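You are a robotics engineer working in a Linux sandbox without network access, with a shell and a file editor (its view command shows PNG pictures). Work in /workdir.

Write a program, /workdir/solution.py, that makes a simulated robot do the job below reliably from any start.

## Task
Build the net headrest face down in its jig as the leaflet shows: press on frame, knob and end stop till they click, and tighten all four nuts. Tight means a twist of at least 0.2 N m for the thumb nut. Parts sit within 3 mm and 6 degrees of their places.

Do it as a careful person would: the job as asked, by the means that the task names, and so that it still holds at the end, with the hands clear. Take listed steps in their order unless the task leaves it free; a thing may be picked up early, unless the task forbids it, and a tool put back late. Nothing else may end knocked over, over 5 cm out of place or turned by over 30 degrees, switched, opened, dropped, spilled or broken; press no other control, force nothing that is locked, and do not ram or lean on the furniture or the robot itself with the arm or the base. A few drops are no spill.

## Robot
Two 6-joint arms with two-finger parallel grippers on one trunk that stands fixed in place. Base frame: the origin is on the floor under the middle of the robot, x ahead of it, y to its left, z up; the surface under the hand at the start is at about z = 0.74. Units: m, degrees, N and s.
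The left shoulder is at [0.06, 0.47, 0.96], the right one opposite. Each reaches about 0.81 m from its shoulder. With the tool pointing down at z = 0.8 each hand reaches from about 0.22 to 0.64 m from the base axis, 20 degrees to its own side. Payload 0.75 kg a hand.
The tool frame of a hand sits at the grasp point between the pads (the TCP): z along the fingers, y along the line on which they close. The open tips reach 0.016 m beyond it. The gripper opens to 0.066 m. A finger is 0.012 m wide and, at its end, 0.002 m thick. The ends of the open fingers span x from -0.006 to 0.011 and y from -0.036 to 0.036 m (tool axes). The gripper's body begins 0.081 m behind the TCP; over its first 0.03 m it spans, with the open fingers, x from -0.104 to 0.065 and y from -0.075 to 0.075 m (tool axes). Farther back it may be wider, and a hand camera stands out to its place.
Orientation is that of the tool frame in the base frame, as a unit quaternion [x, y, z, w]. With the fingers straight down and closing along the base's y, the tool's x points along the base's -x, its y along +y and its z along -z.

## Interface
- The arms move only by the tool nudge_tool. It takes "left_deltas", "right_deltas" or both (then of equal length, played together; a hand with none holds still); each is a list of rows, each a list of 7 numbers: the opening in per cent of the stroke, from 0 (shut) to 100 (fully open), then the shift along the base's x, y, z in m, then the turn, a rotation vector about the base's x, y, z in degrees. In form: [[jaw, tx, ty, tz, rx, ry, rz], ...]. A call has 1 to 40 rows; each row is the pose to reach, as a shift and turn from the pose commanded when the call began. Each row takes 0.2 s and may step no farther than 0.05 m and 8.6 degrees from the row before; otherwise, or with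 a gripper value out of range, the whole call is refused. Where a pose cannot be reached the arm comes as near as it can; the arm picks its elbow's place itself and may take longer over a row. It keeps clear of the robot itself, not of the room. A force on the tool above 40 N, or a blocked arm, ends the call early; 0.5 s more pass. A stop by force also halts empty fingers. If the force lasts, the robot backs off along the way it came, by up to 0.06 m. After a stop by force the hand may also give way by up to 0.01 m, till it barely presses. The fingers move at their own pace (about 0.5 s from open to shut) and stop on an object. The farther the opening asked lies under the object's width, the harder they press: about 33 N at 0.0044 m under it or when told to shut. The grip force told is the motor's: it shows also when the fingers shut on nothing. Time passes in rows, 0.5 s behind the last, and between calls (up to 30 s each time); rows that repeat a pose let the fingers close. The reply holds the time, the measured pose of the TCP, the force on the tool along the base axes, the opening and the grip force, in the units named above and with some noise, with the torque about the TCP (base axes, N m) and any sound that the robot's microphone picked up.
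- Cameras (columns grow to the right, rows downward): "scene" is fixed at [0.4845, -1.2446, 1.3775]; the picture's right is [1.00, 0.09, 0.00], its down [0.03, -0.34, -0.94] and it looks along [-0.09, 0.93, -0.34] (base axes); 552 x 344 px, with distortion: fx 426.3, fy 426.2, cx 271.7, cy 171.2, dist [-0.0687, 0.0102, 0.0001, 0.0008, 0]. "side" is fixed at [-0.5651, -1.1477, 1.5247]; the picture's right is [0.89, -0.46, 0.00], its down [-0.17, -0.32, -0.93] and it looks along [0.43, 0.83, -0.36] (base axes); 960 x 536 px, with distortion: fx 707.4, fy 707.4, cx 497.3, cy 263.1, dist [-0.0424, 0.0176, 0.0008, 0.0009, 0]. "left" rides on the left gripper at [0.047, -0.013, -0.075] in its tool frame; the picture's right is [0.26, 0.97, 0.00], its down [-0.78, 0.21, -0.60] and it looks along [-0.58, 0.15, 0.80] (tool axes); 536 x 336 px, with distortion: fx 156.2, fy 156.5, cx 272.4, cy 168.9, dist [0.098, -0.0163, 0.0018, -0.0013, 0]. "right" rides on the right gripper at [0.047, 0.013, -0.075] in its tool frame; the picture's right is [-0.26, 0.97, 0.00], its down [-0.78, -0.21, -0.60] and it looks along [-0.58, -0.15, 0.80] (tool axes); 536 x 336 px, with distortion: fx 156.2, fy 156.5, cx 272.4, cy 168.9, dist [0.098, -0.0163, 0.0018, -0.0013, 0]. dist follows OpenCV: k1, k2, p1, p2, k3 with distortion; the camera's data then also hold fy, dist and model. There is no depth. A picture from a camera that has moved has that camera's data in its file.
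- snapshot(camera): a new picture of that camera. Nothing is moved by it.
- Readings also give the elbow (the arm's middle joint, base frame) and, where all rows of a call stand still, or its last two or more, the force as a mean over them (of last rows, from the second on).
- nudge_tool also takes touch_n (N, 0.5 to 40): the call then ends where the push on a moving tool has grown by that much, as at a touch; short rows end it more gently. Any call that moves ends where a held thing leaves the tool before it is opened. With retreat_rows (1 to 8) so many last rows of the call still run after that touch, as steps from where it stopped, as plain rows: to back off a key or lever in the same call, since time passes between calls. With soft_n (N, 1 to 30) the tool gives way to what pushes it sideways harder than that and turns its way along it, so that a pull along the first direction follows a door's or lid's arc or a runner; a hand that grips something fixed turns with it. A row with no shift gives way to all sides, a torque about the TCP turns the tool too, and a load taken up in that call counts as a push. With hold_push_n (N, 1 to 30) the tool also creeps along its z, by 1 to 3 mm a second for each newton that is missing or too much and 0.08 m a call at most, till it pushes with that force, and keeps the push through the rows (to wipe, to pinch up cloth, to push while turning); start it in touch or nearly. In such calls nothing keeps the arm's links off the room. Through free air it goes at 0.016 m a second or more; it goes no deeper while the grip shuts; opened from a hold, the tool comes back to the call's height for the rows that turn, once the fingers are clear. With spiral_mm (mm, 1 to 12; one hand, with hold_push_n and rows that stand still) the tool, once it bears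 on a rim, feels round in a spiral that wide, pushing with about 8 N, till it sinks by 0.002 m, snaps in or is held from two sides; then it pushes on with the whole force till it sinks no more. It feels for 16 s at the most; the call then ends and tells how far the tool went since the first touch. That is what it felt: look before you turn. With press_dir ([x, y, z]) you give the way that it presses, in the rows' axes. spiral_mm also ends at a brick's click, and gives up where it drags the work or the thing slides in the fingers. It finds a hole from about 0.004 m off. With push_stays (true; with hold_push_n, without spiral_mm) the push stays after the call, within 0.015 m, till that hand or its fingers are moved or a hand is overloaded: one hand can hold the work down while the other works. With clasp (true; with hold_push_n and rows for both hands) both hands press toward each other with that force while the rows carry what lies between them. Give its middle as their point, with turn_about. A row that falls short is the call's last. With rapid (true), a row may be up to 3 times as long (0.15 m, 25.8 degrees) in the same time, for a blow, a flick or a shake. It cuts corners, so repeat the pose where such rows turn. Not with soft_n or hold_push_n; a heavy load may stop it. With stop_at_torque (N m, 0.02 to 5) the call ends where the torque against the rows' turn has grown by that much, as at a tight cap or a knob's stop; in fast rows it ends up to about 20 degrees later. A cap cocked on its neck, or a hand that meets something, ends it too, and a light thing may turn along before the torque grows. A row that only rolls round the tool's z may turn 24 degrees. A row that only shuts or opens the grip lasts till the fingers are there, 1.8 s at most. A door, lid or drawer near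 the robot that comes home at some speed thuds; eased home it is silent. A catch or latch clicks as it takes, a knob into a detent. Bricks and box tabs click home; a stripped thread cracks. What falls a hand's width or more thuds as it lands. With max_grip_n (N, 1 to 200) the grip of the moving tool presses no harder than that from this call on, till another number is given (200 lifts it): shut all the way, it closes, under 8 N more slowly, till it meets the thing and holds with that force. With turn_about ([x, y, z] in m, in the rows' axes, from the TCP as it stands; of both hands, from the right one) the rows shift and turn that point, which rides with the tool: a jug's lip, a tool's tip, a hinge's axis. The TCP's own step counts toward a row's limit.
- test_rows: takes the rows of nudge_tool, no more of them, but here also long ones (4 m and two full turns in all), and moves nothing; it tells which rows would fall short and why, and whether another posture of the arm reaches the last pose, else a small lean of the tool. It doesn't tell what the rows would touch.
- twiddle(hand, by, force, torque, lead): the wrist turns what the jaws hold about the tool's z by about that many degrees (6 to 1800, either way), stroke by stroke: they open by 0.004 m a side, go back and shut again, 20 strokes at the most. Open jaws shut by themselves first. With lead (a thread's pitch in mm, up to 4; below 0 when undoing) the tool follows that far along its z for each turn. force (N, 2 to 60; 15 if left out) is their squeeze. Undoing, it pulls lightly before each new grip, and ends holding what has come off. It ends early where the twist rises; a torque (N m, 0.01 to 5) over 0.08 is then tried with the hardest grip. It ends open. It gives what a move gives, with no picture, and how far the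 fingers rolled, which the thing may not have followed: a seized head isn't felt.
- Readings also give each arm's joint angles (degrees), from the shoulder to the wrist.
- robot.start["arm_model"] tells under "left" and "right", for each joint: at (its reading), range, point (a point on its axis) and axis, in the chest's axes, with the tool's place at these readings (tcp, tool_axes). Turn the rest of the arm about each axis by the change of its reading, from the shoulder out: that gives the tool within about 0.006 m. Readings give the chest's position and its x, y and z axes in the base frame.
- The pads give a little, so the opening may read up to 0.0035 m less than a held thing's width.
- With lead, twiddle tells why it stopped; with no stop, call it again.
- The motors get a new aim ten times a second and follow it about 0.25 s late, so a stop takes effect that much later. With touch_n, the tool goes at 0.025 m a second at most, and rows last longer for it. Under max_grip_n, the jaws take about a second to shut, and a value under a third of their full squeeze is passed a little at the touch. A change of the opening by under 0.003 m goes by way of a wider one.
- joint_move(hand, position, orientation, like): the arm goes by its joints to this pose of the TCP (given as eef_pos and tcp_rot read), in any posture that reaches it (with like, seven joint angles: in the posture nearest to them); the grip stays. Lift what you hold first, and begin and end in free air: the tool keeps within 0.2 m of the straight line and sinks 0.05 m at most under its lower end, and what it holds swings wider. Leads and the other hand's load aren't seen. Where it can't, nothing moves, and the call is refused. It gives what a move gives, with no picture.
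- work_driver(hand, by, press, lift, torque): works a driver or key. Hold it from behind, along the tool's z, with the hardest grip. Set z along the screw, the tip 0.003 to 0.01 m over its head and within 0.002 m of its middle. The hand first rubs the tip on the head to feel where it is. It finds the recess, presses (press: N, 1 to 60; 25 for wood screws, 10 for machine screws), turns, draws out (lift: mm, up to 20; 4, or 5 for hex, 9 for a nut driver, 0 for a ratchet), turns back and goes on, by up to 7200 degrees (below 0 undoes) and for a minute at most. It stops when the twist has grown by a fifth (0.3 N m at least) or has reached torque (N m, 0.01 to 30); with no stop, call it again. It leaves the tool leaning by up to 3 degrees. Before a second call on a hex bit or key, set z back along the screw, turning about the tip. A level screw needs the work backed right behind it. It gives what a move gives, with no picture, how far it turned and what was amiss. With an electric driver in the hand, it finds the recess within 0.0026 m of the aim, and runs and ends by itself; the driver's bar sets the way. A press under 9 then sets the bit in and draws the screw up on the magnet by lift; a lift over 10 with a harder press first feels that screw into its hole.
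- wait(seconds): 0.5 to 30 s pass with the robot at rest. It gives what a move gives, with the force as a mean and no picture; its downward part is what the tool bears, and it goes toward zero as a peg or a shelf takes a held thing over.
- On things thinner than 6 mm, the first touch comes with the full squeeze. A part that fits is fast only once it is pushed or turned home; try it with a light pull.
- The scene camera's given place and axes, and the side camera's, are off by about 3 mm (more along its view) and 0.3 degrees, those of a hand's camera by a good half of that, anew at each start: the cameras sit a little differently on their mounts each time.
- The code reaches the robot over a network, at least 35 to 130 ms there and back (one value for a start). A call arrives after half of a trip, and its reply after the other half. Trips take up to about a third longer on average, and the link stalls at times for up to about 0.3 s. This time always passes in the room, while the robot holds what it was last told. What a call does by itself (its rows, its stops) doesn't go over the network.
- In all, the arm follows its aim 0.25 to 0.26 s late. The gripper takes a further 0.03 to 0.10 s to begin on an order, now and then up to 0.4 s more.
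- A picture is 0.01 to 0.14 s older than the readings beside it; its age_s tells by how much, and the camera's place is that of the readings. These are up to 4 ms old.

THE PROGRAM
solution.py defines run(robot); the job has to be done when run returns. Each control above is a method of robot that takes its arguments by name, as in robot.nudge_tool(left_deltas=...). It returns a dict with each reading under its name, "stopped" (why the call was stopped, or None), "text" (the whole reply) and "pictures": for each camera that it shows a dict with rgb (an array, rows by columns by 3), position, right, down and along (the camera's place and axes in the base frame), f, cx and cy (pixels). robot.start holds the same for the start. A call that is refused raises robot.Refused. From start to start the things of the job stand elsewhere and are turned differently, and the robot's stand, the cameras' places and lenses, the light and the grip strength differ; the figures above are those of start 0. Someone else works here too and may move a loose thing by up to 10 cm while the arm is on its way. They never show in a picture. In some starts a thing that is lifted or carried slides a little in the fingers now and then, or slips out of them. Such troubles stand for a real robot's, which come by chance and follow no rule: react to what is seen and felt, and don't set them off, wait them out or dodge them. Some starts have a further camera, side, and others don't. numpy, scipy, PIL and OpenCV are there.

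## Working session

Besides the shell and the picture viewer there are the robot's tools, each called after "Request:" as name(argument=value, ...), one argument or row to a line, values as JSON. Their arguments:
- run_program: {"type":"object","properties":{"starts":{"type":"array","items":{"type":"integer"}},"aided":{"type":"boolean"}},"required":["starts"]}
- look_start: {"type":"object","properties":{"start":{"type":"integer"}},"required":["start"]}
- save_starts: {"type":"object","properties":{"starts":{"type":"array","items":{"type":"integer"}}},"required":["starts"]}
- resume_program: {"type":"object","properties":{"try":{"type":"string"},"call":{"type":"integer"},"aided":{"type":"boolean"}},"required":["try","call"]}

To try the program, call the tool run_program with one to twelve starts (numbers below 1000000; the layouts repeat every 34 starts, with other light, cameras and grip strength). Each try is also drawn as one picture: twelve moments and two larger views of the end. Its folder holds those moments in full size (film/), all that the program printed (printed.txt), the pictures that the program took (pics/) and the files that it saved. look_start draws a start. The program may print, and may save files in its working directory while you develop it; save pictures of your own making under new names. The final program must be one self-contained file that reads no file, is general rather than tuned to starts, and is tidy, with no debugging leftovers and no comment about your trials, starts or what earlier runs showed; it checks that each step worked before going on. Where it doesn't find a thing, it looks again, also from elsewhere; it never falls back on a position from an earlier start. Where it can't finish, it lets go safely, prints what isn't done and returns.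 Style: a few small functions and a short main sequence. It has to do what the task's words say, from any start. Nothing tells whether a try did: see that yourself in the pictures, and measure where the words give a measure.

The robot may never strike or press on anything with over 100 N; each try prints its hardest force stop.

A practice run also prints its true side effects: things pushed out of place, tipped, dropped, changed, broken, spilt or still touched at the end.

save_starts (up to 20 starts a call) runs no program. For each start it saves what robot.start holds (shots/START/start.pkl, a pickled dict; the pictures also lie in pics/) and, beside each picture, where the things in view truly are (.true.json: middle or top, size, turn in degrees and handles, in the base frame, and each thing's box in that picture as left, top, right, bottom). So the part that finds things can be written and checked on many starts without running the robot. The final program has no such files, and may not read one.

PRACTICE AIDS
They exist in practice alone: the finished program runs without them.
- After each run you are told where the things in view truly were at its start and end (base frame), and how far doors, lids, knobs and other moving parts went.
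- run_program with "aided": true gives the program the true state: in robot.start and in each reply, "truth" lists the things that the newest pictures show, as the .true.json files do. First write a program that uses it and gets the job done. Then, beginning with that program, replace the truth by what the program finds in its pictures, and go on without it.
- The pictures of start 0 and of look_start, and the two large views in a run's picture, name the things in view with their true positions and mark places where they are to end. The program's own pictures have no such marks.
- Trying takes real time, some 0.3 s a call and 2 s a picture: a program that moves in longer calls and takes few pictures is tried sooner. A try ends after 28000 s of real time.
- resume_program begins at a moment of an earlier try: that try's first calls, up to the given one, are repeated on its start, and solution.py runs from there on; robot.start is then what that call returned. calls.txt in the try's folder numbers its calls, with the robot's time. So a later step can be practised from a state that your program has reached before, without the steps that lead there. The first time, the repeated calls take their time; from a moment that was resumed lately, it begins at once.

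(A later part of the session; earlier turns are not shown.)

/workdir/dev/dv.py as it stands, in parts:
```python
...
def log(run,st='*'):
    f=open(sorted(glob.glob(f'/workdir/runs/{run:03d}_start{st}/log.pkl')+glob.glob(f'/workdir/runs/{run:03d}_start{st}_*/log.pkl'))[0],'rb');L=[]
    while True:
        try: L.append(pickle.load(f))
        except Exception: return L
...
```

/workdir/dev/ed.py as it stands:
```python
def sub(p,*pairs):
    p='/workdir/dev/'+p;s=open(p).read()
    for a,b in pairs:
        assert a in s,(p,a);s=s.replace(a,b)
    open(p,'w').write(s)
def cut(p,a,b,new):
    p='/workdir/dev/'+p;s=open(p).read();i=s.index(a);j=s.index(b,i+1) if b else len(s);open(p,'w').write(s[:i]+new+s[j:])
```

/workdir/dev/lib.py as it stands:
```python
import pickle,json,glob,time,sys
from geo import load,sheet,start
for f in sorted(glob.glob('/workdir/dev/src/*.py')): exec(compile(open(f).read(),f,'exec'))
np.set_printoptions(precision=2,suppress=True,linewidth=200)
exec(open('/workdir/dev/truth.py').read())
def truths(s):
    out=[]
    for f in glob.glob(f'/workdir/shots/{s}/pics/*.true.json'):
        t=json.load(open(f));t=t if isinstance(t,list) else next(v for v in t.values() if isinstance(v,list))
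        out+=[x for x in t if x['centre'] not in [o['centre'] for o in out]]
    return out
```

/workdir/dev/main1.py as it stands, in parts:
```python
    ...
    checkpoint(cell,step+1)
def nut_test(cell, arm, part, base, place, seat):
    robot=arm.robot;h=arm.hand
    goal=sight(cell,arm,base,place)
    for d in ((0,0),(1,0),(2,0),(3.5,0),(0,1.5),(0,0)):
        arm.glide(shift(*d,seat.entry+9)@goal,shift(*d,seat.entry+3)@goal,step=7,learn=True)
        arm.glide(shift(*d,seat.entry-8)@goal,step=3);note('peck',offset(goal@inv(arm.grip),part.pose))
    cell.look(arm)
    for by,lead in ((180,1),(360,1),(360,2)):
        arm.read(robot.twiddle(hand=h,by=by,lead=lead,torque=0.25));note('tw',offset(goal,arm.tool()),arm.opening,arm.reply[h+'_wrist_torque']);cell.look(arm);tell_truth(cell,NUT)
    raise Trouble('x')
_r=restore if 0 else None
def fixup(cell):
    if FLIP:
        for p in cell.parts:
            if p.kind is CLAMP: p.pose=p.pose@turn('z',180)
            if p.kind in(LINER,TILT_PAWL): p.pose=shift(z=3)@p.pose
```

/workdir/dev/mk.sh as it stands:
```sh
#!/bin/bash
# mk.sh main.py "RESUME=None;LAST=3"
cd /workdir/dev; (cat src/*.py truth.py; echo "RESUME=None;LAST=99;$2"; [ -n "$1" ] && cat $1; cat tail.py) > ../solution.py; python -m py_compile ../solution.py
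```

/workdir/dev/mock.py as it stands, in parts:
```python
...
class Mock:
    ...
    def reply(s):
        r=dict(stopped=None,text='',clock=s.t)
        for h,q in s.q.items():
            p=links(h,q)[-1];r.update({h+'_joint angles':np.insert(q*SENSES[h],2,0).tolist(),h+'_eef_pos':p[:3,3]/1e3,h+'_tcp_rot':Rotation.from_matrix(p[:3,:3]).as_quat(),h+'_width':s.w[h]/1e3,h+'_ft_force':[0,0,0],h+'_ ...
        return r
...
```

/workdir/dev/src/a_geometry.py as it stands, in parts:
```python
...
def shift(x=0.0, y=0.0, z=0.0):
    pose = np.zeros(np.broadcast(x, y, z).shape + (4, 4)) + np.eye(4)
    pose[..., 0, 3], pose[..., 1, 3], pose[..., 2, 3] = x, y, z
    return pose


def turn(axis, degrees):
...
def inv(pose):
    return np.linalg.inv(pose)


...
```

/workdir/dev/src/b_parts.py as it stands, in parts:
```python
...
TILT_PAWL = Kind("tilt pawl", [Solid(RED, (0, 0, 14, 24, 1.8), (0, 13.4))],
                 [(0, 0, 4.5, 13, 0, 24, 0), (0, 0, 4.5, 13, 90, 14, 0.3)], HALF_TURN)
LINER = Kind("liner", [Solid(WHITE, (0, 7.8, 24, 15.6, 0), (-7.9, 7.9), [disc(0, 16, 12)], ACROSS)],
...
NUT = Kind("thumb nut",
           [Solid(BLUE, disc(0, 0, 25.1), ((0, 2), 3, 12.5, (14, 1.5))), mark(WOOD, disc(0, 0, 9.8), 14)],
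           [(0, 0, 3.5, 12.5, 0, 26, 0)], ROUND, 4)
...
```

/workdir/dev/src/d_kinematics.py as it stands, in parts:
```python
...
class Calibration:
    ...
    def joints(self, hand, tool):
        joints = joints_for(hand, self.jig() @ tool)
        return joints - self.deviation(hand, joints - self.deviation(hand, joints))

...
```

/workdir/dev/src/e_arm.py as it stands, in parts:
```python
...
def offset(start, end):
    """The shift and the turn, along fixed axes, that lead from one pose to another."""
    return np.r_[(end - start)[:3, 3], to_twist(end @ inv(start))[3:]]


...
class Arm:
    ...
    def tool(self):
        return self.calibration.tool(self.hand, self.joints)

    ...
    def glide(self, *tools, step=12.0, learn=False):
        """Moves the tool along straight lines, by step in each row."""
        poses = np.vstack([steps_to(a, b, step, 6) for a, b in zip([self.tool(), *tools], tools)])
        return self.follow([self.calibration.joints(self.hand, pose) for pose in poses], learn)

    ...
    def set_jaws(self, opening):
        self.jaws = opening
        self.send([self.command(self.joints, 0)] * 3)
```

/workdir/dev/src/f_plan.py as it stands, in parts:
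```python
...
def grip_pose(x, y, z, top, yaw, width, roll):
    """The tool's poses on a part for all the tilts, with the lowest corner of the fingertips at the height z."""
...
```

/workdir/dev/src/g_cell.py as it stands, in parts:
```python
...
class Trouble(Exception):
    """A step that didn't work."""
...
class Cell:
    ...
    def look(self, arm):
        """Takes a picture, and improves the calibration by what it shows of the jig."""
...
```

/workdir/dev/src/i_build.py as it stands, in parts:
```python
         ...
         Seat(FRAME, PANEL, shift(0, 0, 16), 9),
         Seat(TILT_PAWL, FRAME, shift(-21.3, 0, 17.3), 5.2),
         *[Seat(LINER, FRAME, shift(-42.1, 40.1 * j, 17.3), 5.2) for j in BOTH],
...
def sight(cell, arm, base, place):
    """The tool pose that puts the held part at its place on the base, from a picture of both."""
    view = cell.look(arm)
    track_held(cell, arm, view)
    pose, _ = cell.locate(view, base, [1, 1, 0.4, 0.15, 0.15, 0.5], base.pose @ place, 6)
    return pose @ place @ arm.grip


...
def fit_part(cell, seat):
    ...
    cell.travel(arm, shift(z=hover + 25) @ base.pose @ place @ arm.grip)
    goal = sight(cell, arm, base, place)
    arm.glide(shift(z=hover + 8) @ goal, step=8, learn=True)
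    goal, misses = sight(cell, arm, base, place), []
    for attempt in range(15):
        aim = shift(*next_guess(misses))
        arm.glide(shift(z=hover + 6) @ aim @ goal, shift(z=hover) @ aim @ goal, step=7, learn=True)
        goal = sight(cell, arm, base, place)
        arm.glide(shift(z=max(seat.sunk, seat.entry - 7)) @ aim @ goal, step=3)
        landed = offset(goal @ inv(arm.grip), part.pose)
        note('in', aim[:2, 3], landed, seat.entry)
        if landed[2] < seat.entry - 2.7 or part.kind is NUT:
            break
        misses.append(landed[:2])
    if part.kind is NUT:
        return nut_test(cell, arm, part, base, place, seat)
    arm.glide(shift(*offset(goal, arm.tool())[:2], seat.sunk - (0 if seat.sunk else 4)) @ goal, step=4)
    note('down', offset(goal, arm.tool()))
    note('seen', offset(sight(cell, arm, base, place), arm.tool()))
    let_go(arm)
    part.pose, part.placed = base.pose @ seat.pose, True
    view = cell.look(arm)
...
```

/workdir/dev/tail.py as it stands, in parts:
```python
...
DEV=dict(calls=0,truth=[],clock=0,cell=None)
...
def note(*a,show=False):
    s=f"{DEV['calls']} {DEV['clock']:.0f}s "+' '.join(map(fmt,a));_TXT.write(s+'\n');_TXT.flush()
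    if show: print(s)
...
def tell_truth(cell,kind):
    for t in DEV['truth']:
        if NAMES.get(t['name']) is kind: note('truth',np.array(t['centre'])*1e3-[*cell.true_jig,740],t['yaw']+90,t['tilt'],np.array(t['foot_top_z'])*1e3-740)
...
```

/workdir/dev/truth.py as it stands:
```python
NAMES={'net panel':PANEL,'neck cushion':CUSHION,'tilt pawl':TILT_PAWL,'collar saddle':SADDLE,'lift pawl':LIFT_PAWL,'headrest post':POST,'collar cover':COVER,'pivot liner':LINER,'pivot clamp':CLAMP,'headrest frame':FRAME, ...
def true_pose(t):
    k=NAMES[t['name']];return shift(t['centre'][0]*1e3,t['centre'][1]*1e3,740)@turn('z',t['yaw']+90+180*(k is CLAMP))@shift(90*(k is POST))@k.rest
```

Request:
resume_program(
  try="015_start16",
  call=269,
  aided=true,
)

```text
start 16: the program ran to its end; ended at 690 s after 107 calls; force stops 0; side effects: none; picture: runs/016_start16/film.png
truly, at the start (base frame, m): net panel middle [0.43, 0.328, 0.751], turned 1.0 degrees; neck cushion middle [0.402, -0.224, 0.751], turned 174.0 degrees; tilt pawl middle [0.623, -0.411, 0.747], turned -80.0 degrees; collar saddle middle [0.56, -0.154, 0.77], turned -47.0 degrees; lift pawl middle [0.275, -0.4, 0.746], turned -56.0 degrees; headrest post middle [0.433, -0.325, 0.752], turned -90.0 degrees; collar cover middle [0.348, -0.117, 0.746], turned -60.0 degrees; pivot liner middle [0.214, -0.174, 0.748], turned -168.0 degrees; pivot clamp middle [0.365, 0.167, 0.746], turned 160.0 degrees; pivot liner middle [0.273, 0.082, 0.748], turned 165.0 degrees; pivot clamp middle [0.244, 0.181, 0.746], turned 43.0 degrees; headrest frame middle [0.404, 0.533, 0.769], turned 162.0 degrees; coat knob middle [0.303, -0.023, 0.754], turned -7.0 degrees; end stop middle [0.251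, -0.114, 0.747], turned 75.0 degrees; thumb nut middle [0.262, -0.162, 0.747], turned -111.0 degrees; thumb nut middle [0.243, 0.341, 0.747], turned -6.0 degrees
truly, at the end (base frame, m): net panel middle [0.48, 0.07, 0.761], turned -90.0 degrees; neck cushion middle [0.453, 0.07, 0.763], turned 90.0 degrees; tilt pawl middle [0.459, 0.071, 0.79], turned 90.0 degrees; collar saddle middle [0.33, 0.071, 0.826], turned 90.0 degrees; lift pawl middle [0.332, 0.071, 0.81], turned 90.0 degrees; headrest post middle [0.347, 0.071, 0.813], turned -89.0 degrees; collar cover middle [0.331, 0.071, 0.839], turned 90.0 degrees; pivot clamp middle [0.437, 0.123, 0.805], turned 90.0 degrees; pivot liner middle [0.437, 0.11, 0.791], turned -90.0 degrees; pivot clamp middle [0.438, 0.018, 0.805], turned -89.0 degrees; headrest frame middle [0.48, 0.07, 0.795], turned -90.0 degrees; coat knob middle [0.303, -0.023, 0.754], turned -7.0 degrees; end stop middle [0.251, -0.114, 0.747], turned 75.0 degrees; thumb nut middle [0.262, -0.162, 0.747], turned -111.0 degrees; thumb nut middle [0.44, 0.034, 0.819], turned 28.0 degrees; thumb nut middle [0.253, -0.333, 0.747], turned -178.0 degrees
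376 690s Traceback (most recent call last):
  File "solution.py", line 1214, in run
    try: _run(DEV['robot'])
         ~~~~^^^^^^^^^^^^^^
  File "solution.py", line 1132, in run
    fit_part(cell,SEATS[step]);tell_truth(cell,SEATS[step].kind)
    ~~~~~~~~^^^^^^^^^^^^^^^^^^
  File "solution.py", line 1088, in fit_part
    return nut_test(cell, arm, part, base, place, seat)
  File "solution.py", line 1143, in nut_test
    raise Trouble('x')
<run_path>.Trouble: x
```

```bash
cd /workdir/runs; ls -t | head -1; grep -v "held\|at grip\| seen\|^ " $(ls -t | head -1)/notes.txt | cut -c1-400
```

```text
016_start16
269 0s == step 9 clamp cpu 1
269 0s plan 1 left 0.62 [-0.0 6.8 19.7] [90.0 0.0 172.0]
278 514s width 25.40 26.00 [1.7 -2.1 0.2 -0.4 -0.3 0.2]
287 529s in [0.0 0.0] [-0.1 -0.3 20.7 0.0 -0.1 0.1] 26.30
288 532s down [0.8 -1.0 1.1 -0.1 -0.3 0.1]
292 535s rest [0.6 -3.7 -4.5 1.6 0.4 -1.0] 0.70
292 535s truth [-113.0 92.0 6.0] 250.00 0 [0.0 13.0]
292 535s truth [-41.0 -58.0 65.0] 0.00 0 [59.0 72.0]
292 535s == step 10 clamp cpu 4
292 535s plan 1 left 3.33 [0.0 15.9 18.3] [90.0 0.0 -140.0]
300 551s width 25.40 26.00 [1.0 -0.7 0.7 -0.2 -0.4 -0.2]
310 571s in [0.0 0.0] [-0.7 0.3 20.4 0.1 0.0 -0.1] 26.30
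311 574s down [-0.8 -1.0 -2.2 0.1 0.0 0.1]
315 578s rest [-3.3 -0.7 -6.2 -0.4 -0.5 0.6] 0.67
315 578s truth [-41.0 49.0 65.0] 179.00 0 [59.0 72.0]
315 578s truth [-41.0 -57.0 65.0] 0.00 0 [59.0 72.0]
315 578s == step 11 cover cpu 7
315 578s plan 1 right 0.32 [0.0 3.2 19.1] [90.0 0.0 -172.0]
324 595s width 43.40 44.00 [0.5 0.2 0.3 -0.2 -0.1 0.0]
333 611s in [0.0 0.0] [0.5 0.8 19.0 0.2 0.0 0.0] 24.30
334 614s down [0.8 1.6 0.5 0.1 -0.2 0.1]
338 618s rest [0.8 1.7 0.9 -0.7 1.2 0.1] 0.93
338 618s truth [-147.0 -4.0 99.0] 180.00 0 [93.0 105.0]
338 618s == step 12 thumb nut cpu 9
338 618s plan 1 left 0.08 [3.2 0.0 20.1] [-0.0 0.0 -172.0]
347 636s width 24.30 26.00 [0.3 0.2 0.3 0.1 -0.0 -0.1]
356 652s in [0.0 0.0] [1.6 -1.1 13.3 -0.4 -0.4 0.0] 13.30
359 656s peck [0.6 -2.6 13.4 -0.6 -0.5 -0.1]
361 659s peck [0.7 -0.8 9.0 -0.1 0.1 0.1]
363 663s peck [3.2 -1.1 13.8 -0.8 -0.2 0.2]
365 667s peck [4.3 -0.4 13.5 -0.4 -0.3 0.1]
367 670s peck [-0.4 1.2 7.4 -0.1 0.1 -0.0]
369 674s peck [1.5 -1.9 13.8 -0.4 -0.4 0.2]
371 683s REPLY twiddle None | fingers rolled: 180.0 strokes: 2
371 683s tw [1.8 1.1 13.4 -4.2 23.4 178.3] 38.60 [-0.06, -0.03, -0.01]
372 683s truth [-216.0 -237.0 7.0] -21.00 0 [0.0 14.0]
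372 683s truth [-38.0 -41.0 79.0] 118.00 180 [72.0 86.0]
372 683s truth [-225.0 -408.0 7.0] -88.00 0 [0.0 14.0]
373 687s REPLY twiddle the jaws are shut, and hold nothing | fingers rolled: 0.0 strokes: 0 stopped: the jaws are shut, and hold nothing
373 687s tw [1.4 0.4 13.9 -3.9 23.8 178.4] 0.00 [0.1, 0.02, 0.05]
374 687s truth [-216.0 -237.0 7.0] -21.00 0 [0.0 14.0]
374 687s truth [-38.0 -41.0 79.0] 118.00 180 [72.0 86.0]
374 687s truth [-225.0 -408.0 7.0] -88.00 0 [0.0 14.0]
375 690s REPLY twiddle the jaws are shut, and hold nothing | fingers rolled: 0.0 strokes: 0 stopped: the jaws are shut, and hold nothing
375 690s tw [1.6 0.5 14.0 -4.0 23.8 178.4] 0.00 [0.1, 0.0, 0.01]
376 690s truth [-216.0 -237.0 7.0] -21.00 0 [0.0 14.0]
376 690s truth [-38.0 -41.0 79.0] 118.00 180 [72.0 86.0]
376 690s truth [-225.0 -408.0 7.0] -88.00 0 [0.0 14.0]
376 690s Traceback (most recent call last):
<run_path>.Trouble: x

376 690s end cpu 12
```

```bash
cd /workdir/dev; head -2 ../runs/016_start16/calls.txt; python - <<'E'
from ed import *
sub('src/b_parts.py',("(0, 0, 4.5, 13, 0, 24, 0), (0, 0, 4.5, 13, 90, 14, 0.3)","(0, 0, 5, 13, 0, 24, 0), (0, 0, 5, 13, 90, 14, 0.3)"))
sub('src/i_build.py',("17.3), 5.2)","17.3), 5.2, 1.8)"),("max(seat.sunk, seat.entry - 7)","seat.entry - 7"))
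cut('main1.py','def nut_test','_r=restore','''def nut_test(cell, arm, part, base, place, seat):
    robot=arm.robot;h=arm.hand
    goal=sight(cell,arm,base,place);axis=goal@inv(arm.grip)
    arm.glide(shift(*offset(goal,arm.tool())[:2],-2)@goal,step=3);note('down',offset(axis,part.pose),np.array(arm.reply[h+'_mean force']))
    cell.look(arm);tell_truth(cell,NUT)
    g=grip_pose(0,0,3.5,12,0,26,0)[0][7]
    nut=part.pose;z=nut[2,3];axis=shift(*axis[:2,3]);arm.held=None;arm.set_jaws(38)
    a0=arm.joints[0]
    def T(a,z): return axis@shift(z=z)@turn('z',a0+a)@g
    arm.glide(T(0,z),T(90,z))
    for k in range(12):
        arm.set_jaws(0);z=(arm.tool()@inv(g))[2,3];w=arm.opening
        for a in (30,-30,-90):
            arm.glide(T(a,z-1));note('turn',w,arm.opening,offset(T(a,0),arm.tool()),arm.reply[h+'_wrist_torque'])
        arm.set_jaws(38);cell.look(arm)
        note([(t['foot_top_z'][0]*1e3-740,t['yaw'],t['tilt']) for t in DEV['truth'] if t['name']=='thumb nut' and t['centre'][2]>.76])
        z=(arm.tool()@inv(g))[2,3];arm.glide(T(0,z),T(90,z))
    raise Trouble('x')
''')
sub('src/i_build.py',(" or part.kind is NUT:",":"))
E
./mk.sh main1.py "LAST=13;FLIP=0"; python mock.py 16 | tail -3;  ./mk.sh main1.py "LAST=13;FLIP=0;RESUME=('016_start16',338)"
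```

```text
1 0.1 s snapshot
2 1.4 s joint_move
sol.Trouble: x

mock 16 done at 826 s, cpu 23
```

Request:
resume_program(
  try="016_start16",
  call=338,
  aided=true,
)

```text
start 16: the program ran to its end; ended at 662 s after 26 calls; force stops 0; side effects: head nut1 is still touched; picture: runs/017_start16/film.png
truly, at the start (base frame, m): net panel middle [0.43, 0.328, 0.751], turned 1.0 degrees; neck cushion middle [0.402, -0.224, 0.751], turned 174.0 degrees; tilt pawl middle [0.623, -0.411, 0.747], turned -80.0 degrees; collar saddle middle [0.56, -0.154, 0.77], turned -47.0 degrees; lift pawl middle [0.275, -0.4, 0.746], turned -56.0 degrees; headrest post middle [0.433, -0.325, 0.752], turned -90.0 degrees; collar cover middle [0.348, -0.117, 0.746], turned -60.0 degrees; pivot liner middle [0.214, -0.174, 0.748], turned -168.0 degrees; pivot clamp middle [0.365, 0.167, 0.746], turned 160.0 degrees; pivot liner middle [0.273, 0.082, 0.748], turned 165.0 degrees; pivot clamp middle [0.244, 0.181, 0.746], turned 43.0 degrees; headrest frame middle [0.404, 0.533, 0.769], turned 162.0 degrees; coat knob middle [0.303, -0.023, 0.754], turned -7.0 degrees; end stop middle [0.251, -0.114, 0.747], turned 75.0 degrees; thumb nut middle [0.262, -0.162, 0.747], turned -111.0 degrees; thumb nut middle [0.243, 0.341, 0.747], turned -6.0 degrees
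truly, at the end (base frame, m): net panel middle [0.479, 0.069, 0.761], turned -90.0 degrees; collar saddle middle [0.331, 0.071, 0.826], turned 90.0 degrees; headrest post middle [0.347, 0.071, 0.813], turned -90.0 degrees; collar cover middle [0.331, 0.071, 0.839], turned 90.0 degrees; pivot clamp middle [0.438, 0.12, 0.818], turned 92.0 degrees; pivot clamp middle [0.438, 0.016, 0.805], turned -89.0 degrees; headrest frame middle [0.479, 0.069, 0.795], turned -90.0 degrees; coat knob middle [0.303, -0.023, 0.754], turned -7.0 degrees; end stop middle [0.251, -0.114, 0.747], turned 75.0 degrees; thumb nut middle [0.262, -0.162, 0.747], turned -111.0 degrees; thumb nut middle [0.438, 0.005, 0.825], turned 148.0 degrees; leaflet middle [0.731, 0.092, 0.873], turned -91.0 degrees; chair leg middle [0.251, -0.75, 0.759], turned 90.0 degrees; chair leg middle [0.324, -0.753, 0.759], turned 91.0 degrees; chair leg middle [0.178, -0.753, 0.759], turned 89.0 degrees; chair leg middle [0.406, -0.75, 0.759], turned 89.0 degrees
364 662s ecent call last):
  File "solution.py", line 1222, in run
    try: _run(DEV['robot'])
         ~~~~^^^^^^^^^^^^^^
  File "solution.py", line 1132, in run
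    fit_part(cell,SEATS[step]);tell_truth(cell,SEATS[step].kind)
    ~~~~~~~~^^^^^^^^^^^^^^^^^^
  File "solution.py", line 1088, in fit_part
    return nut_test(cell, arm, part, base, place, seat)
  File "solution.py", line 1137, in nut_test
    arm.glide(shift(*offset(goal,arm.tool())[:2],-2)@goal,step=3);note('down',offset(axis,part.pose),np.array(arm.reply[h+'_mean force']))
                                                                                                              ~~~~~~~~~^^^^^^^^^^^^^^^^^
KeyError: 'left_mean force'
```

```bash
cd /workdir/runs; ls -t | head -1; grep -v "held\|at grip\| seen\|^ " $(ls -t | head -1)/notes.txt | cut -c1-300
```

```text
017_start16
338 0s == step 12 thumb nut cpu 1
338 0s plan 1 left 0.08 [3.2 0.0 20.1] [-0.0 0.0 -172.0]
347 636s width 24.30 26.00 [0.7 -0.2 -0.4 -0.0 -0.1 -0.2]
356 652s in [0.0 0.0] [0.8 -1.3 13.0 -0.4 -0.2 -0.1] 13.30
359 656s in [0.0 0.0] [0.7 -1.1 12.8 -0.3 -0.1 0.2] 13.30
362 660s in [0.0 0.2] [-0.5 0.7 7.5 -0.0 0.3 0.1] 13.30
364 662s ecent call last):
KeyError: 'left_mean force'

364 662s end cpu 4
```

```bash
cd /workdir/dev; python - <<'E'
from dv import *
L=log(17,16)
for l in L:
    if l['kind']=='snapshot': print(l['call'],[(t['centre'],t['tilt']) for t in l['r']['truth'] if 'clamp' in t['name']])
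print([k for k in L[-2].get('r',L[-1].get('r',{}))][:12])
E
sed -i "s/_mean force/_ft_force/" main1.py; sed -i 's/misses.append(landed\[:2\])/misses.append((aim[:2, 3] + landed[:2]) \/ 2)/' src/i_build.py; ./mk.sh main1.py "LAST=13;FLIP=0;RESUME=('016_start16',338)"
```

```text
341 [([0.439, 0.12, 0.818], 39), ([0.437, 0.017, 0.805], 0)]
343 [([0.439, 0.12, 0.818], 39), ([0.437, 0.017, 0.805], 0)]
345 [([0.439, 0.12, 0.818], 39), ([0.437, 0.017, 0.805], 0)]
349 [([0.439, 0.12, 0.818], 39), ([0.437, 0.017, 0.805], 0)]
351 [([0.439, 0.12, 0.818], 39), ([0.437, 0.017, 0.805], 0)]
353 [([0.439, 0.12, 0.818], 39), ([0.437, 0.017, 0.805], 0)]
355 [([0.439, 0.12, 0.818], 39), ([0.437, 0.017, 0.805], 0)]
358 [([0.439, 0.12, 0.818], 39), ([0.438, 0.017, 0.805], 0)]
361 [([0.439, 0.12, 0.818], 39), ([0.438, 0.017, 0.805], 0)]
363 [([0.438, 0.12, 0.818], 39), ([0.437, 0.017, 0.805], 0)]
['stopped', 'text', 'clock', 'left_eef_pos', 'left_tcp_rot', 'left_ft_force', 'left_wrist_torque', 'left_width', 'left_grasp_force', 'left_joint angles', 'left_elbow', 'right_eef_pos']
```

Request:
resume_program(
  try="016_start16",
  call=338,
  aided=true,
)

```text
start 16: the program ran to its end; ended at 907 s after 112 calls; force stops 3, the hardest at 55 N; side effects: head nut1 is still touched; picture: runs/018_start16/film.png
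truly, at the start (base frame, m): net panel middle [0.43, 0.328, 0.751], turned 1.0 degrees; neck cushion middle [0.402, -0.224, 0.751], turned 174.0 degrees; tilt pawl middle [0.623, -0.411, 0.747], turned -80.0 degrees; collar saddle middle [0.56, -0.154, 0.77], turned -47.0 degrees; lift pawl middle [0.275, -0.4, 0.746], turned -56.0 degrees; headrest post middle [0.433, -0.325, 0.752], turned -90.0 degrees; collar cover middle [0.348, -0.117, 0.746], turned -60.0 degrees; pivot liner middle [0.214, -0.174, 0.748], turned -168.0 degrees; pivot clamp middle [0.365, 0.167, 0.746], turned 160.0 degrees; pivot liner middle [0.273, 0.082, 0.748], turned 165.0 degrees; pivot clamp middle [0.244, 0.181, 0.746], turned 43.0 degrees; headrest frame middle [0.404, 0.533, 0.769], turned 162.0 degrees; coat knob middle [0.303, -0.023, 0.754], turned -7.0 degrees; end stop middle [0.251, -0.114, 0.747], turned 75.0 degrees; thumb nut middle [0.262, -0.162, 0.747], turned -111.0 degrees; thumb nut middle [0.243, 0.341, 0.747], turned -6.0 degrees
truly, at the end (base frame, m): net panel middle [0.522, 0.072, 0.768], turned -88.0 degrees; collar saddle middle [0.33, 0.071, 0.826], turned 91.0 degrees; headrest post middle [0.384, 0.073, 0.814], turned -88.0 degrees; collar cover middle [0.331, 0.07, 0.839], turned 91.0 degrees; pivot clamp middle [0.476, 0.019, 0.807], turned -88.0 degrees; headrest frame middle [0.518, 0.072, 0.801], turned -88.0 degrees; coat knob middle [0.303, -0.023, 0.754], turned -7.0 degrees; end stop middle [0.251, -0.114, 0.747], turned 75.0 degrees; thumb nut middle [0.262, -0.162, 0.747], turned -111.0 degrees; thumb nut middle [0.475, 0.007, 0.826], turned -74.0 degrees; thumb nut middle [0.253, -0.333, 0.747], turned -178.0 degrees; leaflet middle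 [0.731, 0.092, 0.873], turned -91.0 degrees; chair leg middle [0.251, -0.75, 0.759], turned 90.0 degrees; chair leg middle [0.324, -0.753, 0.759], turned 91.0 degrees; chair leg middle [0.178, -0.753, 0.759], turned 89.0 degrees; chair leg middle [0.406, -0.75, 0.759], turned 89.0 degrees
450 907s Traceback (most recent call last):
  File "solution.py", line 1222, in run
    try: _run(DEV['robot'])
         ~~~~^^^^^^^^^^^^^^
  File "solution.py", line 1132, in run
    fit_part(cell,SEATS[step]);tell_truth(cell,SEATS[step].kind)
    ~~~~~~~~^^^^^^^^^^^^^^^^^^
  File "solution.py", line 1088, in fit_part
    return nut_test(cell, arm, part, base, place, seat)
  File "solution.py", line 1151, in nut_test
    raise Trouble('x')
<run_path>.Trouble: x
```

```bash
cd /workdir/runs; ls -t | head -1; grep -v "held\|at grip\| seen\|^ " $(ls -t | head -1)/notes.txt | cut -c1-300
```

```text
018_start16
338 0s == step 12 thumb nut cpu 1
338 0s plan 1 left 0.08 [3.2 0.0 20.1] [-0.0 0.0 -172.0]
347 636s width 24.50 26.00 [1.8 -1.8 0.3 -0.5 0.1 -0.2]
356 651s in [0.0 0.0] [0.2 0.4 6.7 -0.1 0.0 -0.1] 13.30
358 653s down [-0.2 0.4 6.4 -0.2 -0.1 0.2] [7.6 -8.1 3.2]
359 653s truth [-216.0 -237.0 7.0] -21.00 0 [0.0 14.0]
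359 653s truth [-40.0 -70.0 85.0] 239.00 0 [78.0 92.0]
359 653s truth [-225.0 -408.0 7.0] -88.00 0 [0.0 14.0]
363 666s REPLY nudge_tool None | heard: pop
364 669s turn 0.00 0.00 [-27.1 1.3 56.7 2.7 3.0 -0.6] [-0.33, -0.28, 0.2]
365 672s REPLY nudge_tool stopped in row 13 (left hand): the force on the tool passed its limit at 47 N (the readings are from after the stop); the commanded pose is now the measured one | stops so far: 1, the hardest at 47 N stopped in row 13 (left hand): the force on the tool passed its limit at 4
366 673s REPLY joint_move None | heard: snap stops so far: 1, the hardest at 47 N
366 673s turn 0.00 0.00 [-17.3 25.9 58.2 5.7 5.0 1.4] [-0.04, -0.03, 0.0]
367 677s REPLY nudge_tool stopped in row 14 (left hand): the force on the tool passed its limit at 55 N (the readings are from after the stop); the commanded pose is now the measured one | heard: pop stops so far: 2, the hardest at 55 N stopped in row 14 (left hand): the force on the tool passed its
368 678s REPLY joint_move None | heard: snap stops so far: 2, the hardest at 55 N
368 678s turn 0.00 0.00 [-9.4 25.9 75.8 5.2 3.6 4.8] [-0.15, -0.11, -0.01]
369 679s REPLY nudge_tool None | heard: pop stops so far: 2, the hardest at 55 N
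370 679s [(81.0, 122.0, 3)]
371 686s REPLY nudge_tool None | heard: snap stops so far: 2, the hardest at 55 N
372 688s REPLY nudge_tool None | stops so far: 2, the hardest at 55 N
373 691s REPLY nudge_tool None | stops so far: 2, the hardest at 55 N
373 691s turn 0.00 0.00 [-29.3 -0.2 55.4 2.9 3.3 -0.4] [0.04, -0.21, 0.19]
374 694s REPLY nudge_tool None | stops so far: 2, the hardest at 55 N
374 694s turn 0.00 0.00 [-14.2 22.5 59.3 4.9 4.2 2.3] [-0.71, -0.32, 0.37]
375 697s REPLY nudge_tool stopped in row 13 (left hand): the force on the tool passed its limit at 48 N (the readings are from after the stop); the commanded pose is now the measured one | heard: pop stops so far: 3, the hardest at 55 N stopped in row 13 (left hand): the force on the tool passed its
376 698s REPLY joint_move None | stops so far: 3, the hardest at 55 N
376 698s turn 0.00 0.00 [-10.7 29.5 64.0 6.5 4.1 6.7] [-0.1, -0.18, 0.01]
377 699s REPLY nudge_tool None | heard: snap stops so far: 3, the hardest at 55 N
378 699s []
379 707s REPLY nudge_tool None | stops so far: 3, the hardest at 55 N
380 708s REPLY nudge_tool None | stops so far: 3, the hardest at 55 N
381 711s REPLY nudge_tool None | stops so far: 3, the hardest at 55 N
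381 711s turn 19.40 17.00 [-14.5 6.5 56.0 1.9 2.4 1.1] [-0.27, 0.17, 0.29]
383 714s REPLY joint_move None | stops so far: 3, the hardest at 55 N
383 714s turn 19.40 0.00 [-14.4 14.9 55.5 4.7 1.7 37.7] [-0.14, -0.15, -0.03]
384 718s REPLY nudge_tool None | stops so far: 3, the hardest at 55 N
384 718s turn 19.40 0.00 [-6.2 19.6 59.6 4.0 2.8 3.0] [0.2, -0.22, 0.35]
385 720s REPLY nudge_tool None | stops so far: 3, the hardest at 55 N
386 720s [(82.0, 47.0, 5)]
387 727s REPLY nudge_tool None | stops so far: 3, the hardest at 55 N
388 728s REPLY nudge_tool None | stops so far: 3, the hardest at 55 N
389 731s REPLY nudge_tool None | stops so far: 3, the hardest at 55 N
389 731s turn 0.00 0.00 [-12.3 13.5 42.3 3.1 3.0 0.2] [0.17, 0.12, 0.04]
390 735s REPLY nudge_tool None | stops so far: 3, the hardest at 55 N
390 735s turn 0.00 0.00 [-11.3 12.3 47.3 3.0 2.5 0.5] [0.18, 0.06, 0.0]
391 738s REPLY nudge_tool None | stops so far: 3, the hardest at 55 N
391 738s turn 0.00 0.00 [-8.6 9.3 57.5 2.4 2.0 0.3] [-0.1, -0.2, 0.0]
392 739s REPLY nudge_tool None | stops so far: 3, the hardest at 55 N
393 739s [(77.0, 51.0, 6)]
394 747s REPLY nudge_tool None | stops so far: 3, the hardest at 55 N
395 748s REPLY nudge_tool None | stops so far: 3, the hardest at 55 N
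396 751s REPLY nudge_tool None | stops so far: 3, the hardest at 55 N
396 751s turn 0.00 0.00 [-8.8 9.9 54.1 2.1 1.9 0.2] [-0.08, -0.11, 0.03]
397 755s REPLY nudge_tool None | stops so far: 3, the hardest at 55 N
397 755s turn 0.00 0.00 [-9.1 10.6 52.2 2.2 2.0 0.3] [0.22, 0.05, 0.01]
398 758s REPLY nudge_tool None | stops so far: 3, the hardest at 55 N
398 758s turn 0.00 0.00 [-8.6 10.0 50.4 2.6 2.1 0.2] [-0.1, -0.16, 0.02]
399 759s REPLY nudge_tool None | stops so far: 3, the hardest at 55 N
400 759s [(77.0, 30.0, 6)]
401 767s REPLY nudge_tool None | stops so far: 3, the hardest at 55 N
402 768s REPLY nudge_tool None | stops so far: 3, the hardest at 55 N
403 771s REPLY nudge_tool None | stops so far: 3, the hardest at 55 N
403 771s turn 0.00 0.00 [-10.3 11.5 42.1 2.6 2.3 -0.0] [0.19, 0.07, 0.01]
404 775s REPLY nudge_tool None | stops so far: 3, the hardest at 55 N
404 775s turn 0.00 0.00 [-9.5 10.3 46.9 2.3 2.1 0.1] [0.18, 0.08, 0.06]
405 778s REPLY nudge_tool None | stops so far: 3, the hardest at 55 N
405 778s turn 0.00 0.00 [-7.5 7.6 52.4 1.9 1.6 0.3] [0.1, 0.02, 0.04]
406 779s REPLY nudge_tool None | stops so far: 3, the hardest at 55 N
407 779s [(77.0, 12.0, 6)]
408 786s REPLY nudge_tool None | stops so far: 3, the hardest at 55 N
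409 788s REPLY nudge_tool None | stops so far: 3, the hardest at 55 N
410 791s REPLY nudge_tool None | stops so far: 3, the hardest at 55 N
410 791s turn 0.00 0.00 [-8.4 9.0 45.7 2.0 2.0 0.3] [0.18, 0.06, 0.02]
411 794s REPLY nudge_tool None | stops so far: 3, the hardest at 55 N
411 794s turn 0.00 0.00 [-7.7 7.9 51.3 1.7 1.4 0.2] [0.17, 0.08, 0.02]
412 798s REPLY nudge_tool None | stops so far: 3, the hardest at 55 N
412 798s turn 0.00 0.00 [-7.7 7.6 48.3 1.9 1.6 0.2] [0.05, 0.1, -0.01]
413 799s REPLY nudge_tool None | stops so far: 3, the hardest at 55 N
414 799s [(77.0, -6.0, 7)]
415 807s REPLY nudge_tool None | stops so far: 3, the hardest at 55 N
416 808s REPLY nudge_tool None | stops so far: 3, the hardest at 55 N
417 811s REPLY nudge_tool None | stops so far: 3, the hardest at 55 N
417 811s turn 0.00 0.00 [-8.3 8.9 46.0 2.0 1.8 0.2] [-0.01, -0.15, 0.03]
418 814s REPLY nudge_tool None | stops so far: 3, the hardest at 55 N
418 814s turn 0.00 0.00 [-5.9 6.4 58.8 1.1 1.1 0.1] [0.1, 0.06, -0.03]
419 818s REPLY nudge_tool None | stops so far: 3, the hardest at 55 N
419 818s turn 0.00 0.00 [-8.1 8.2 45.3 2.1 1.9 0.0] [0.1, 0.19, -0.01]
420 819s REPLY nudge_tool None | stops so far: 3, the hardest at 55 N
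421 819s [(77.0, -22.0, 6)]
422 827s REPLY nudge_tool None | stops so far: 3, the hardest at 55 N
423 828s REPLY nudge_tool None | stops so far: 3, the hardest at 55 N
424 832s REPLY nudge_tool None | stops so far: 3, the hardest at 55 N
424 832s turn 0.00 0.00 [-8.1 9.4 49.1 2.0 1.8 0.4] [0.1, 0.17, 0.0]
425 835s REPLY nudge_tool None | stops so far: 3, the hardest at 55 N
425 835s turn 0.00 0.00 [-8.4 8.4 49.3 1.9 1.8 0.2] [0.19, 0.07, -0.02]
426 838s REPLY nudge_tool None | stops so far: 3, the hardest at 55 N
426 838s turn 0.00 0.00 [-9.2 9.5 42.3 2.5 2.2 -0.1] [-0.03, -0.06, 0.01]
427 839s REPLY nudge_tool None | stops so far: 3, the hardest at 55 N
428 839s [(77.0, -40.0, 6)]
429 847s REPLY nudge_tool None | stops so far: 3, the hardest at 55 N
430 848s REPLY nudge_tool None | stops so far: 3, the hardest at 55 N
431 852s REPLY nudge_tool None | stops so far: 3, the hardest at 55 N
431 852s turn 0.00 0.00 [-7.3 7.2 55.9 1.4 1.5 0.3] [-0.12, -0.2, 0.0]
432 855s REPLY nudge_tool None | stops so far: 3, the hardest at 55 N
432 855s turn 0.00 0.00 [-8.1 10.1 48.8 2.2 1.9 0.3] [-0.18, -0.12, 0.03]
433 858s REPLY nudge_tool None | stops so far: 3, the hardest at 55 N
433 858s turn 0.00 0.00 [-6.9 6.1 59.8 1.5 1.4 0.1] [-0.1, -0.16, -0.01]
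434 860s REPLY nudge_tool None | stops so far: 3, the hardest at 55 N
435 860s [(77.0, -62.0, 6)]
436 867s REPLY nudge_tool None | stops so far: 3, the hardest at 55 N
437 869s REPLY nudge_tool None | stops so far: 3, the hardest at 55 N
438 872s REPLY nudge_tool None | stops so far: 3, the hardest at 55 N
438 872s turn 0.00 0.00 [-7.0 7.4 56.6 1.4 1.4 0.2] [-0.17, -0.02, -0.02]
439 875s REPLY nudge_tool None | stops so far: 3, the hardest at 55 N
439 875s turn 0.00 0.00 [-6.6 8.5 53.6 1.7 1.4 0.3] [0.14, 0.17, 0.02]
440 879s REPLY nudge_tool None | stops so far: 3, the hardest at 55 N
440 879s turn 0.00 0.00 [-7.1 8.0 48.8 2.0 1.7 -0.0] [0.13, 0.03, -0.02]
441 880s REPLY nudge_tool None | stops so far: 3, the hardest at 55 N
442 880s [(77.0, -58.0, 6)]
443 887s REPLY nudge_tool None | stops so far: 3, the hardest at 55 N
444 888s REPLY nudge_tool None | stops so far: 3, the hardest at 55 N
445 892s REPLY nudge_tool None | stops so far: 3, the hardest at 55 N
445 892s turn 0.00 0.00 [-7.6 8.5 47.9 1.9 1.6 0.2] [0.09, 0.08, 0.01]
446 895s REPLY nudge_tool None | stops so far: 3, the hardest at 55 N
446 895s turn 0.00 0.00 [-9.8 10.9 40.2 2.5 2.2 0.2] [-0.05, 0.03, 0.03]
447 898s REPLY nudge_tool None | stops so far: 3, the hardest at 55 N
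447 898s turn 0.00 0.00 [-5.1 5.8 58.9 1.2 1.1 0.2] [0.12, 0.0, 0.0]
448 900s REPLY nudge_tool None | stops so far: 3, the hardest at 55 N
449 900s [(77.0, -70.0, 6)]
450 907s REPLY nudge_tool None | stops so far: 3, the hardest at 55 N
450 907s Traceback (most recent call last):
<run_path>.Trouble: x

450 907s end cpu 6
```

```bash
cd /workdir; ls; ls dev dev/src; wc -l dev/src/*
```

```text
__pycache__
dev
pics
runs
shots
solution.py
start0
dev:
a.txt
armfit.py
b.txt
ba.py
boot.pkl
boot.py
cal.pkl
cal.py
d16.py
dv.py
ed.py
fr.py
fr2.py
fr3.py
geo.py
jig.pkl
jigba.py
lag.py
leaflet.png
leaflet_flat.png
lib.py
m.png
main1.py
main2.py
mk.sh
mock.py
models.py
mosaic.py
old_kin.py
pba.py
q.py
src
t.py
t2.py
tail.py
top.py
truth.py
vz.py
x1.py
x2.py
x3.py
x4.py
x5.py
x6.py
x7.py
xlib.py

dev/src:
a_geometry.py
b_parts.py
c_vision.py
d_kinematics.py
e_arm.py
f_plan.py
g_cell.py
i_build.py
  210 dev/src/a_geometry.py
  134 dev/src/b_parts.py
  135 dev/src/c_vision.py
  119 dev/src/d_kinematics.py
  126 dev/src/e_arm.py
  167 dev/src/f_plan.py
   60 dev/src/g_cell.py
  148 dev/src/i_build.py
 1099 total
```

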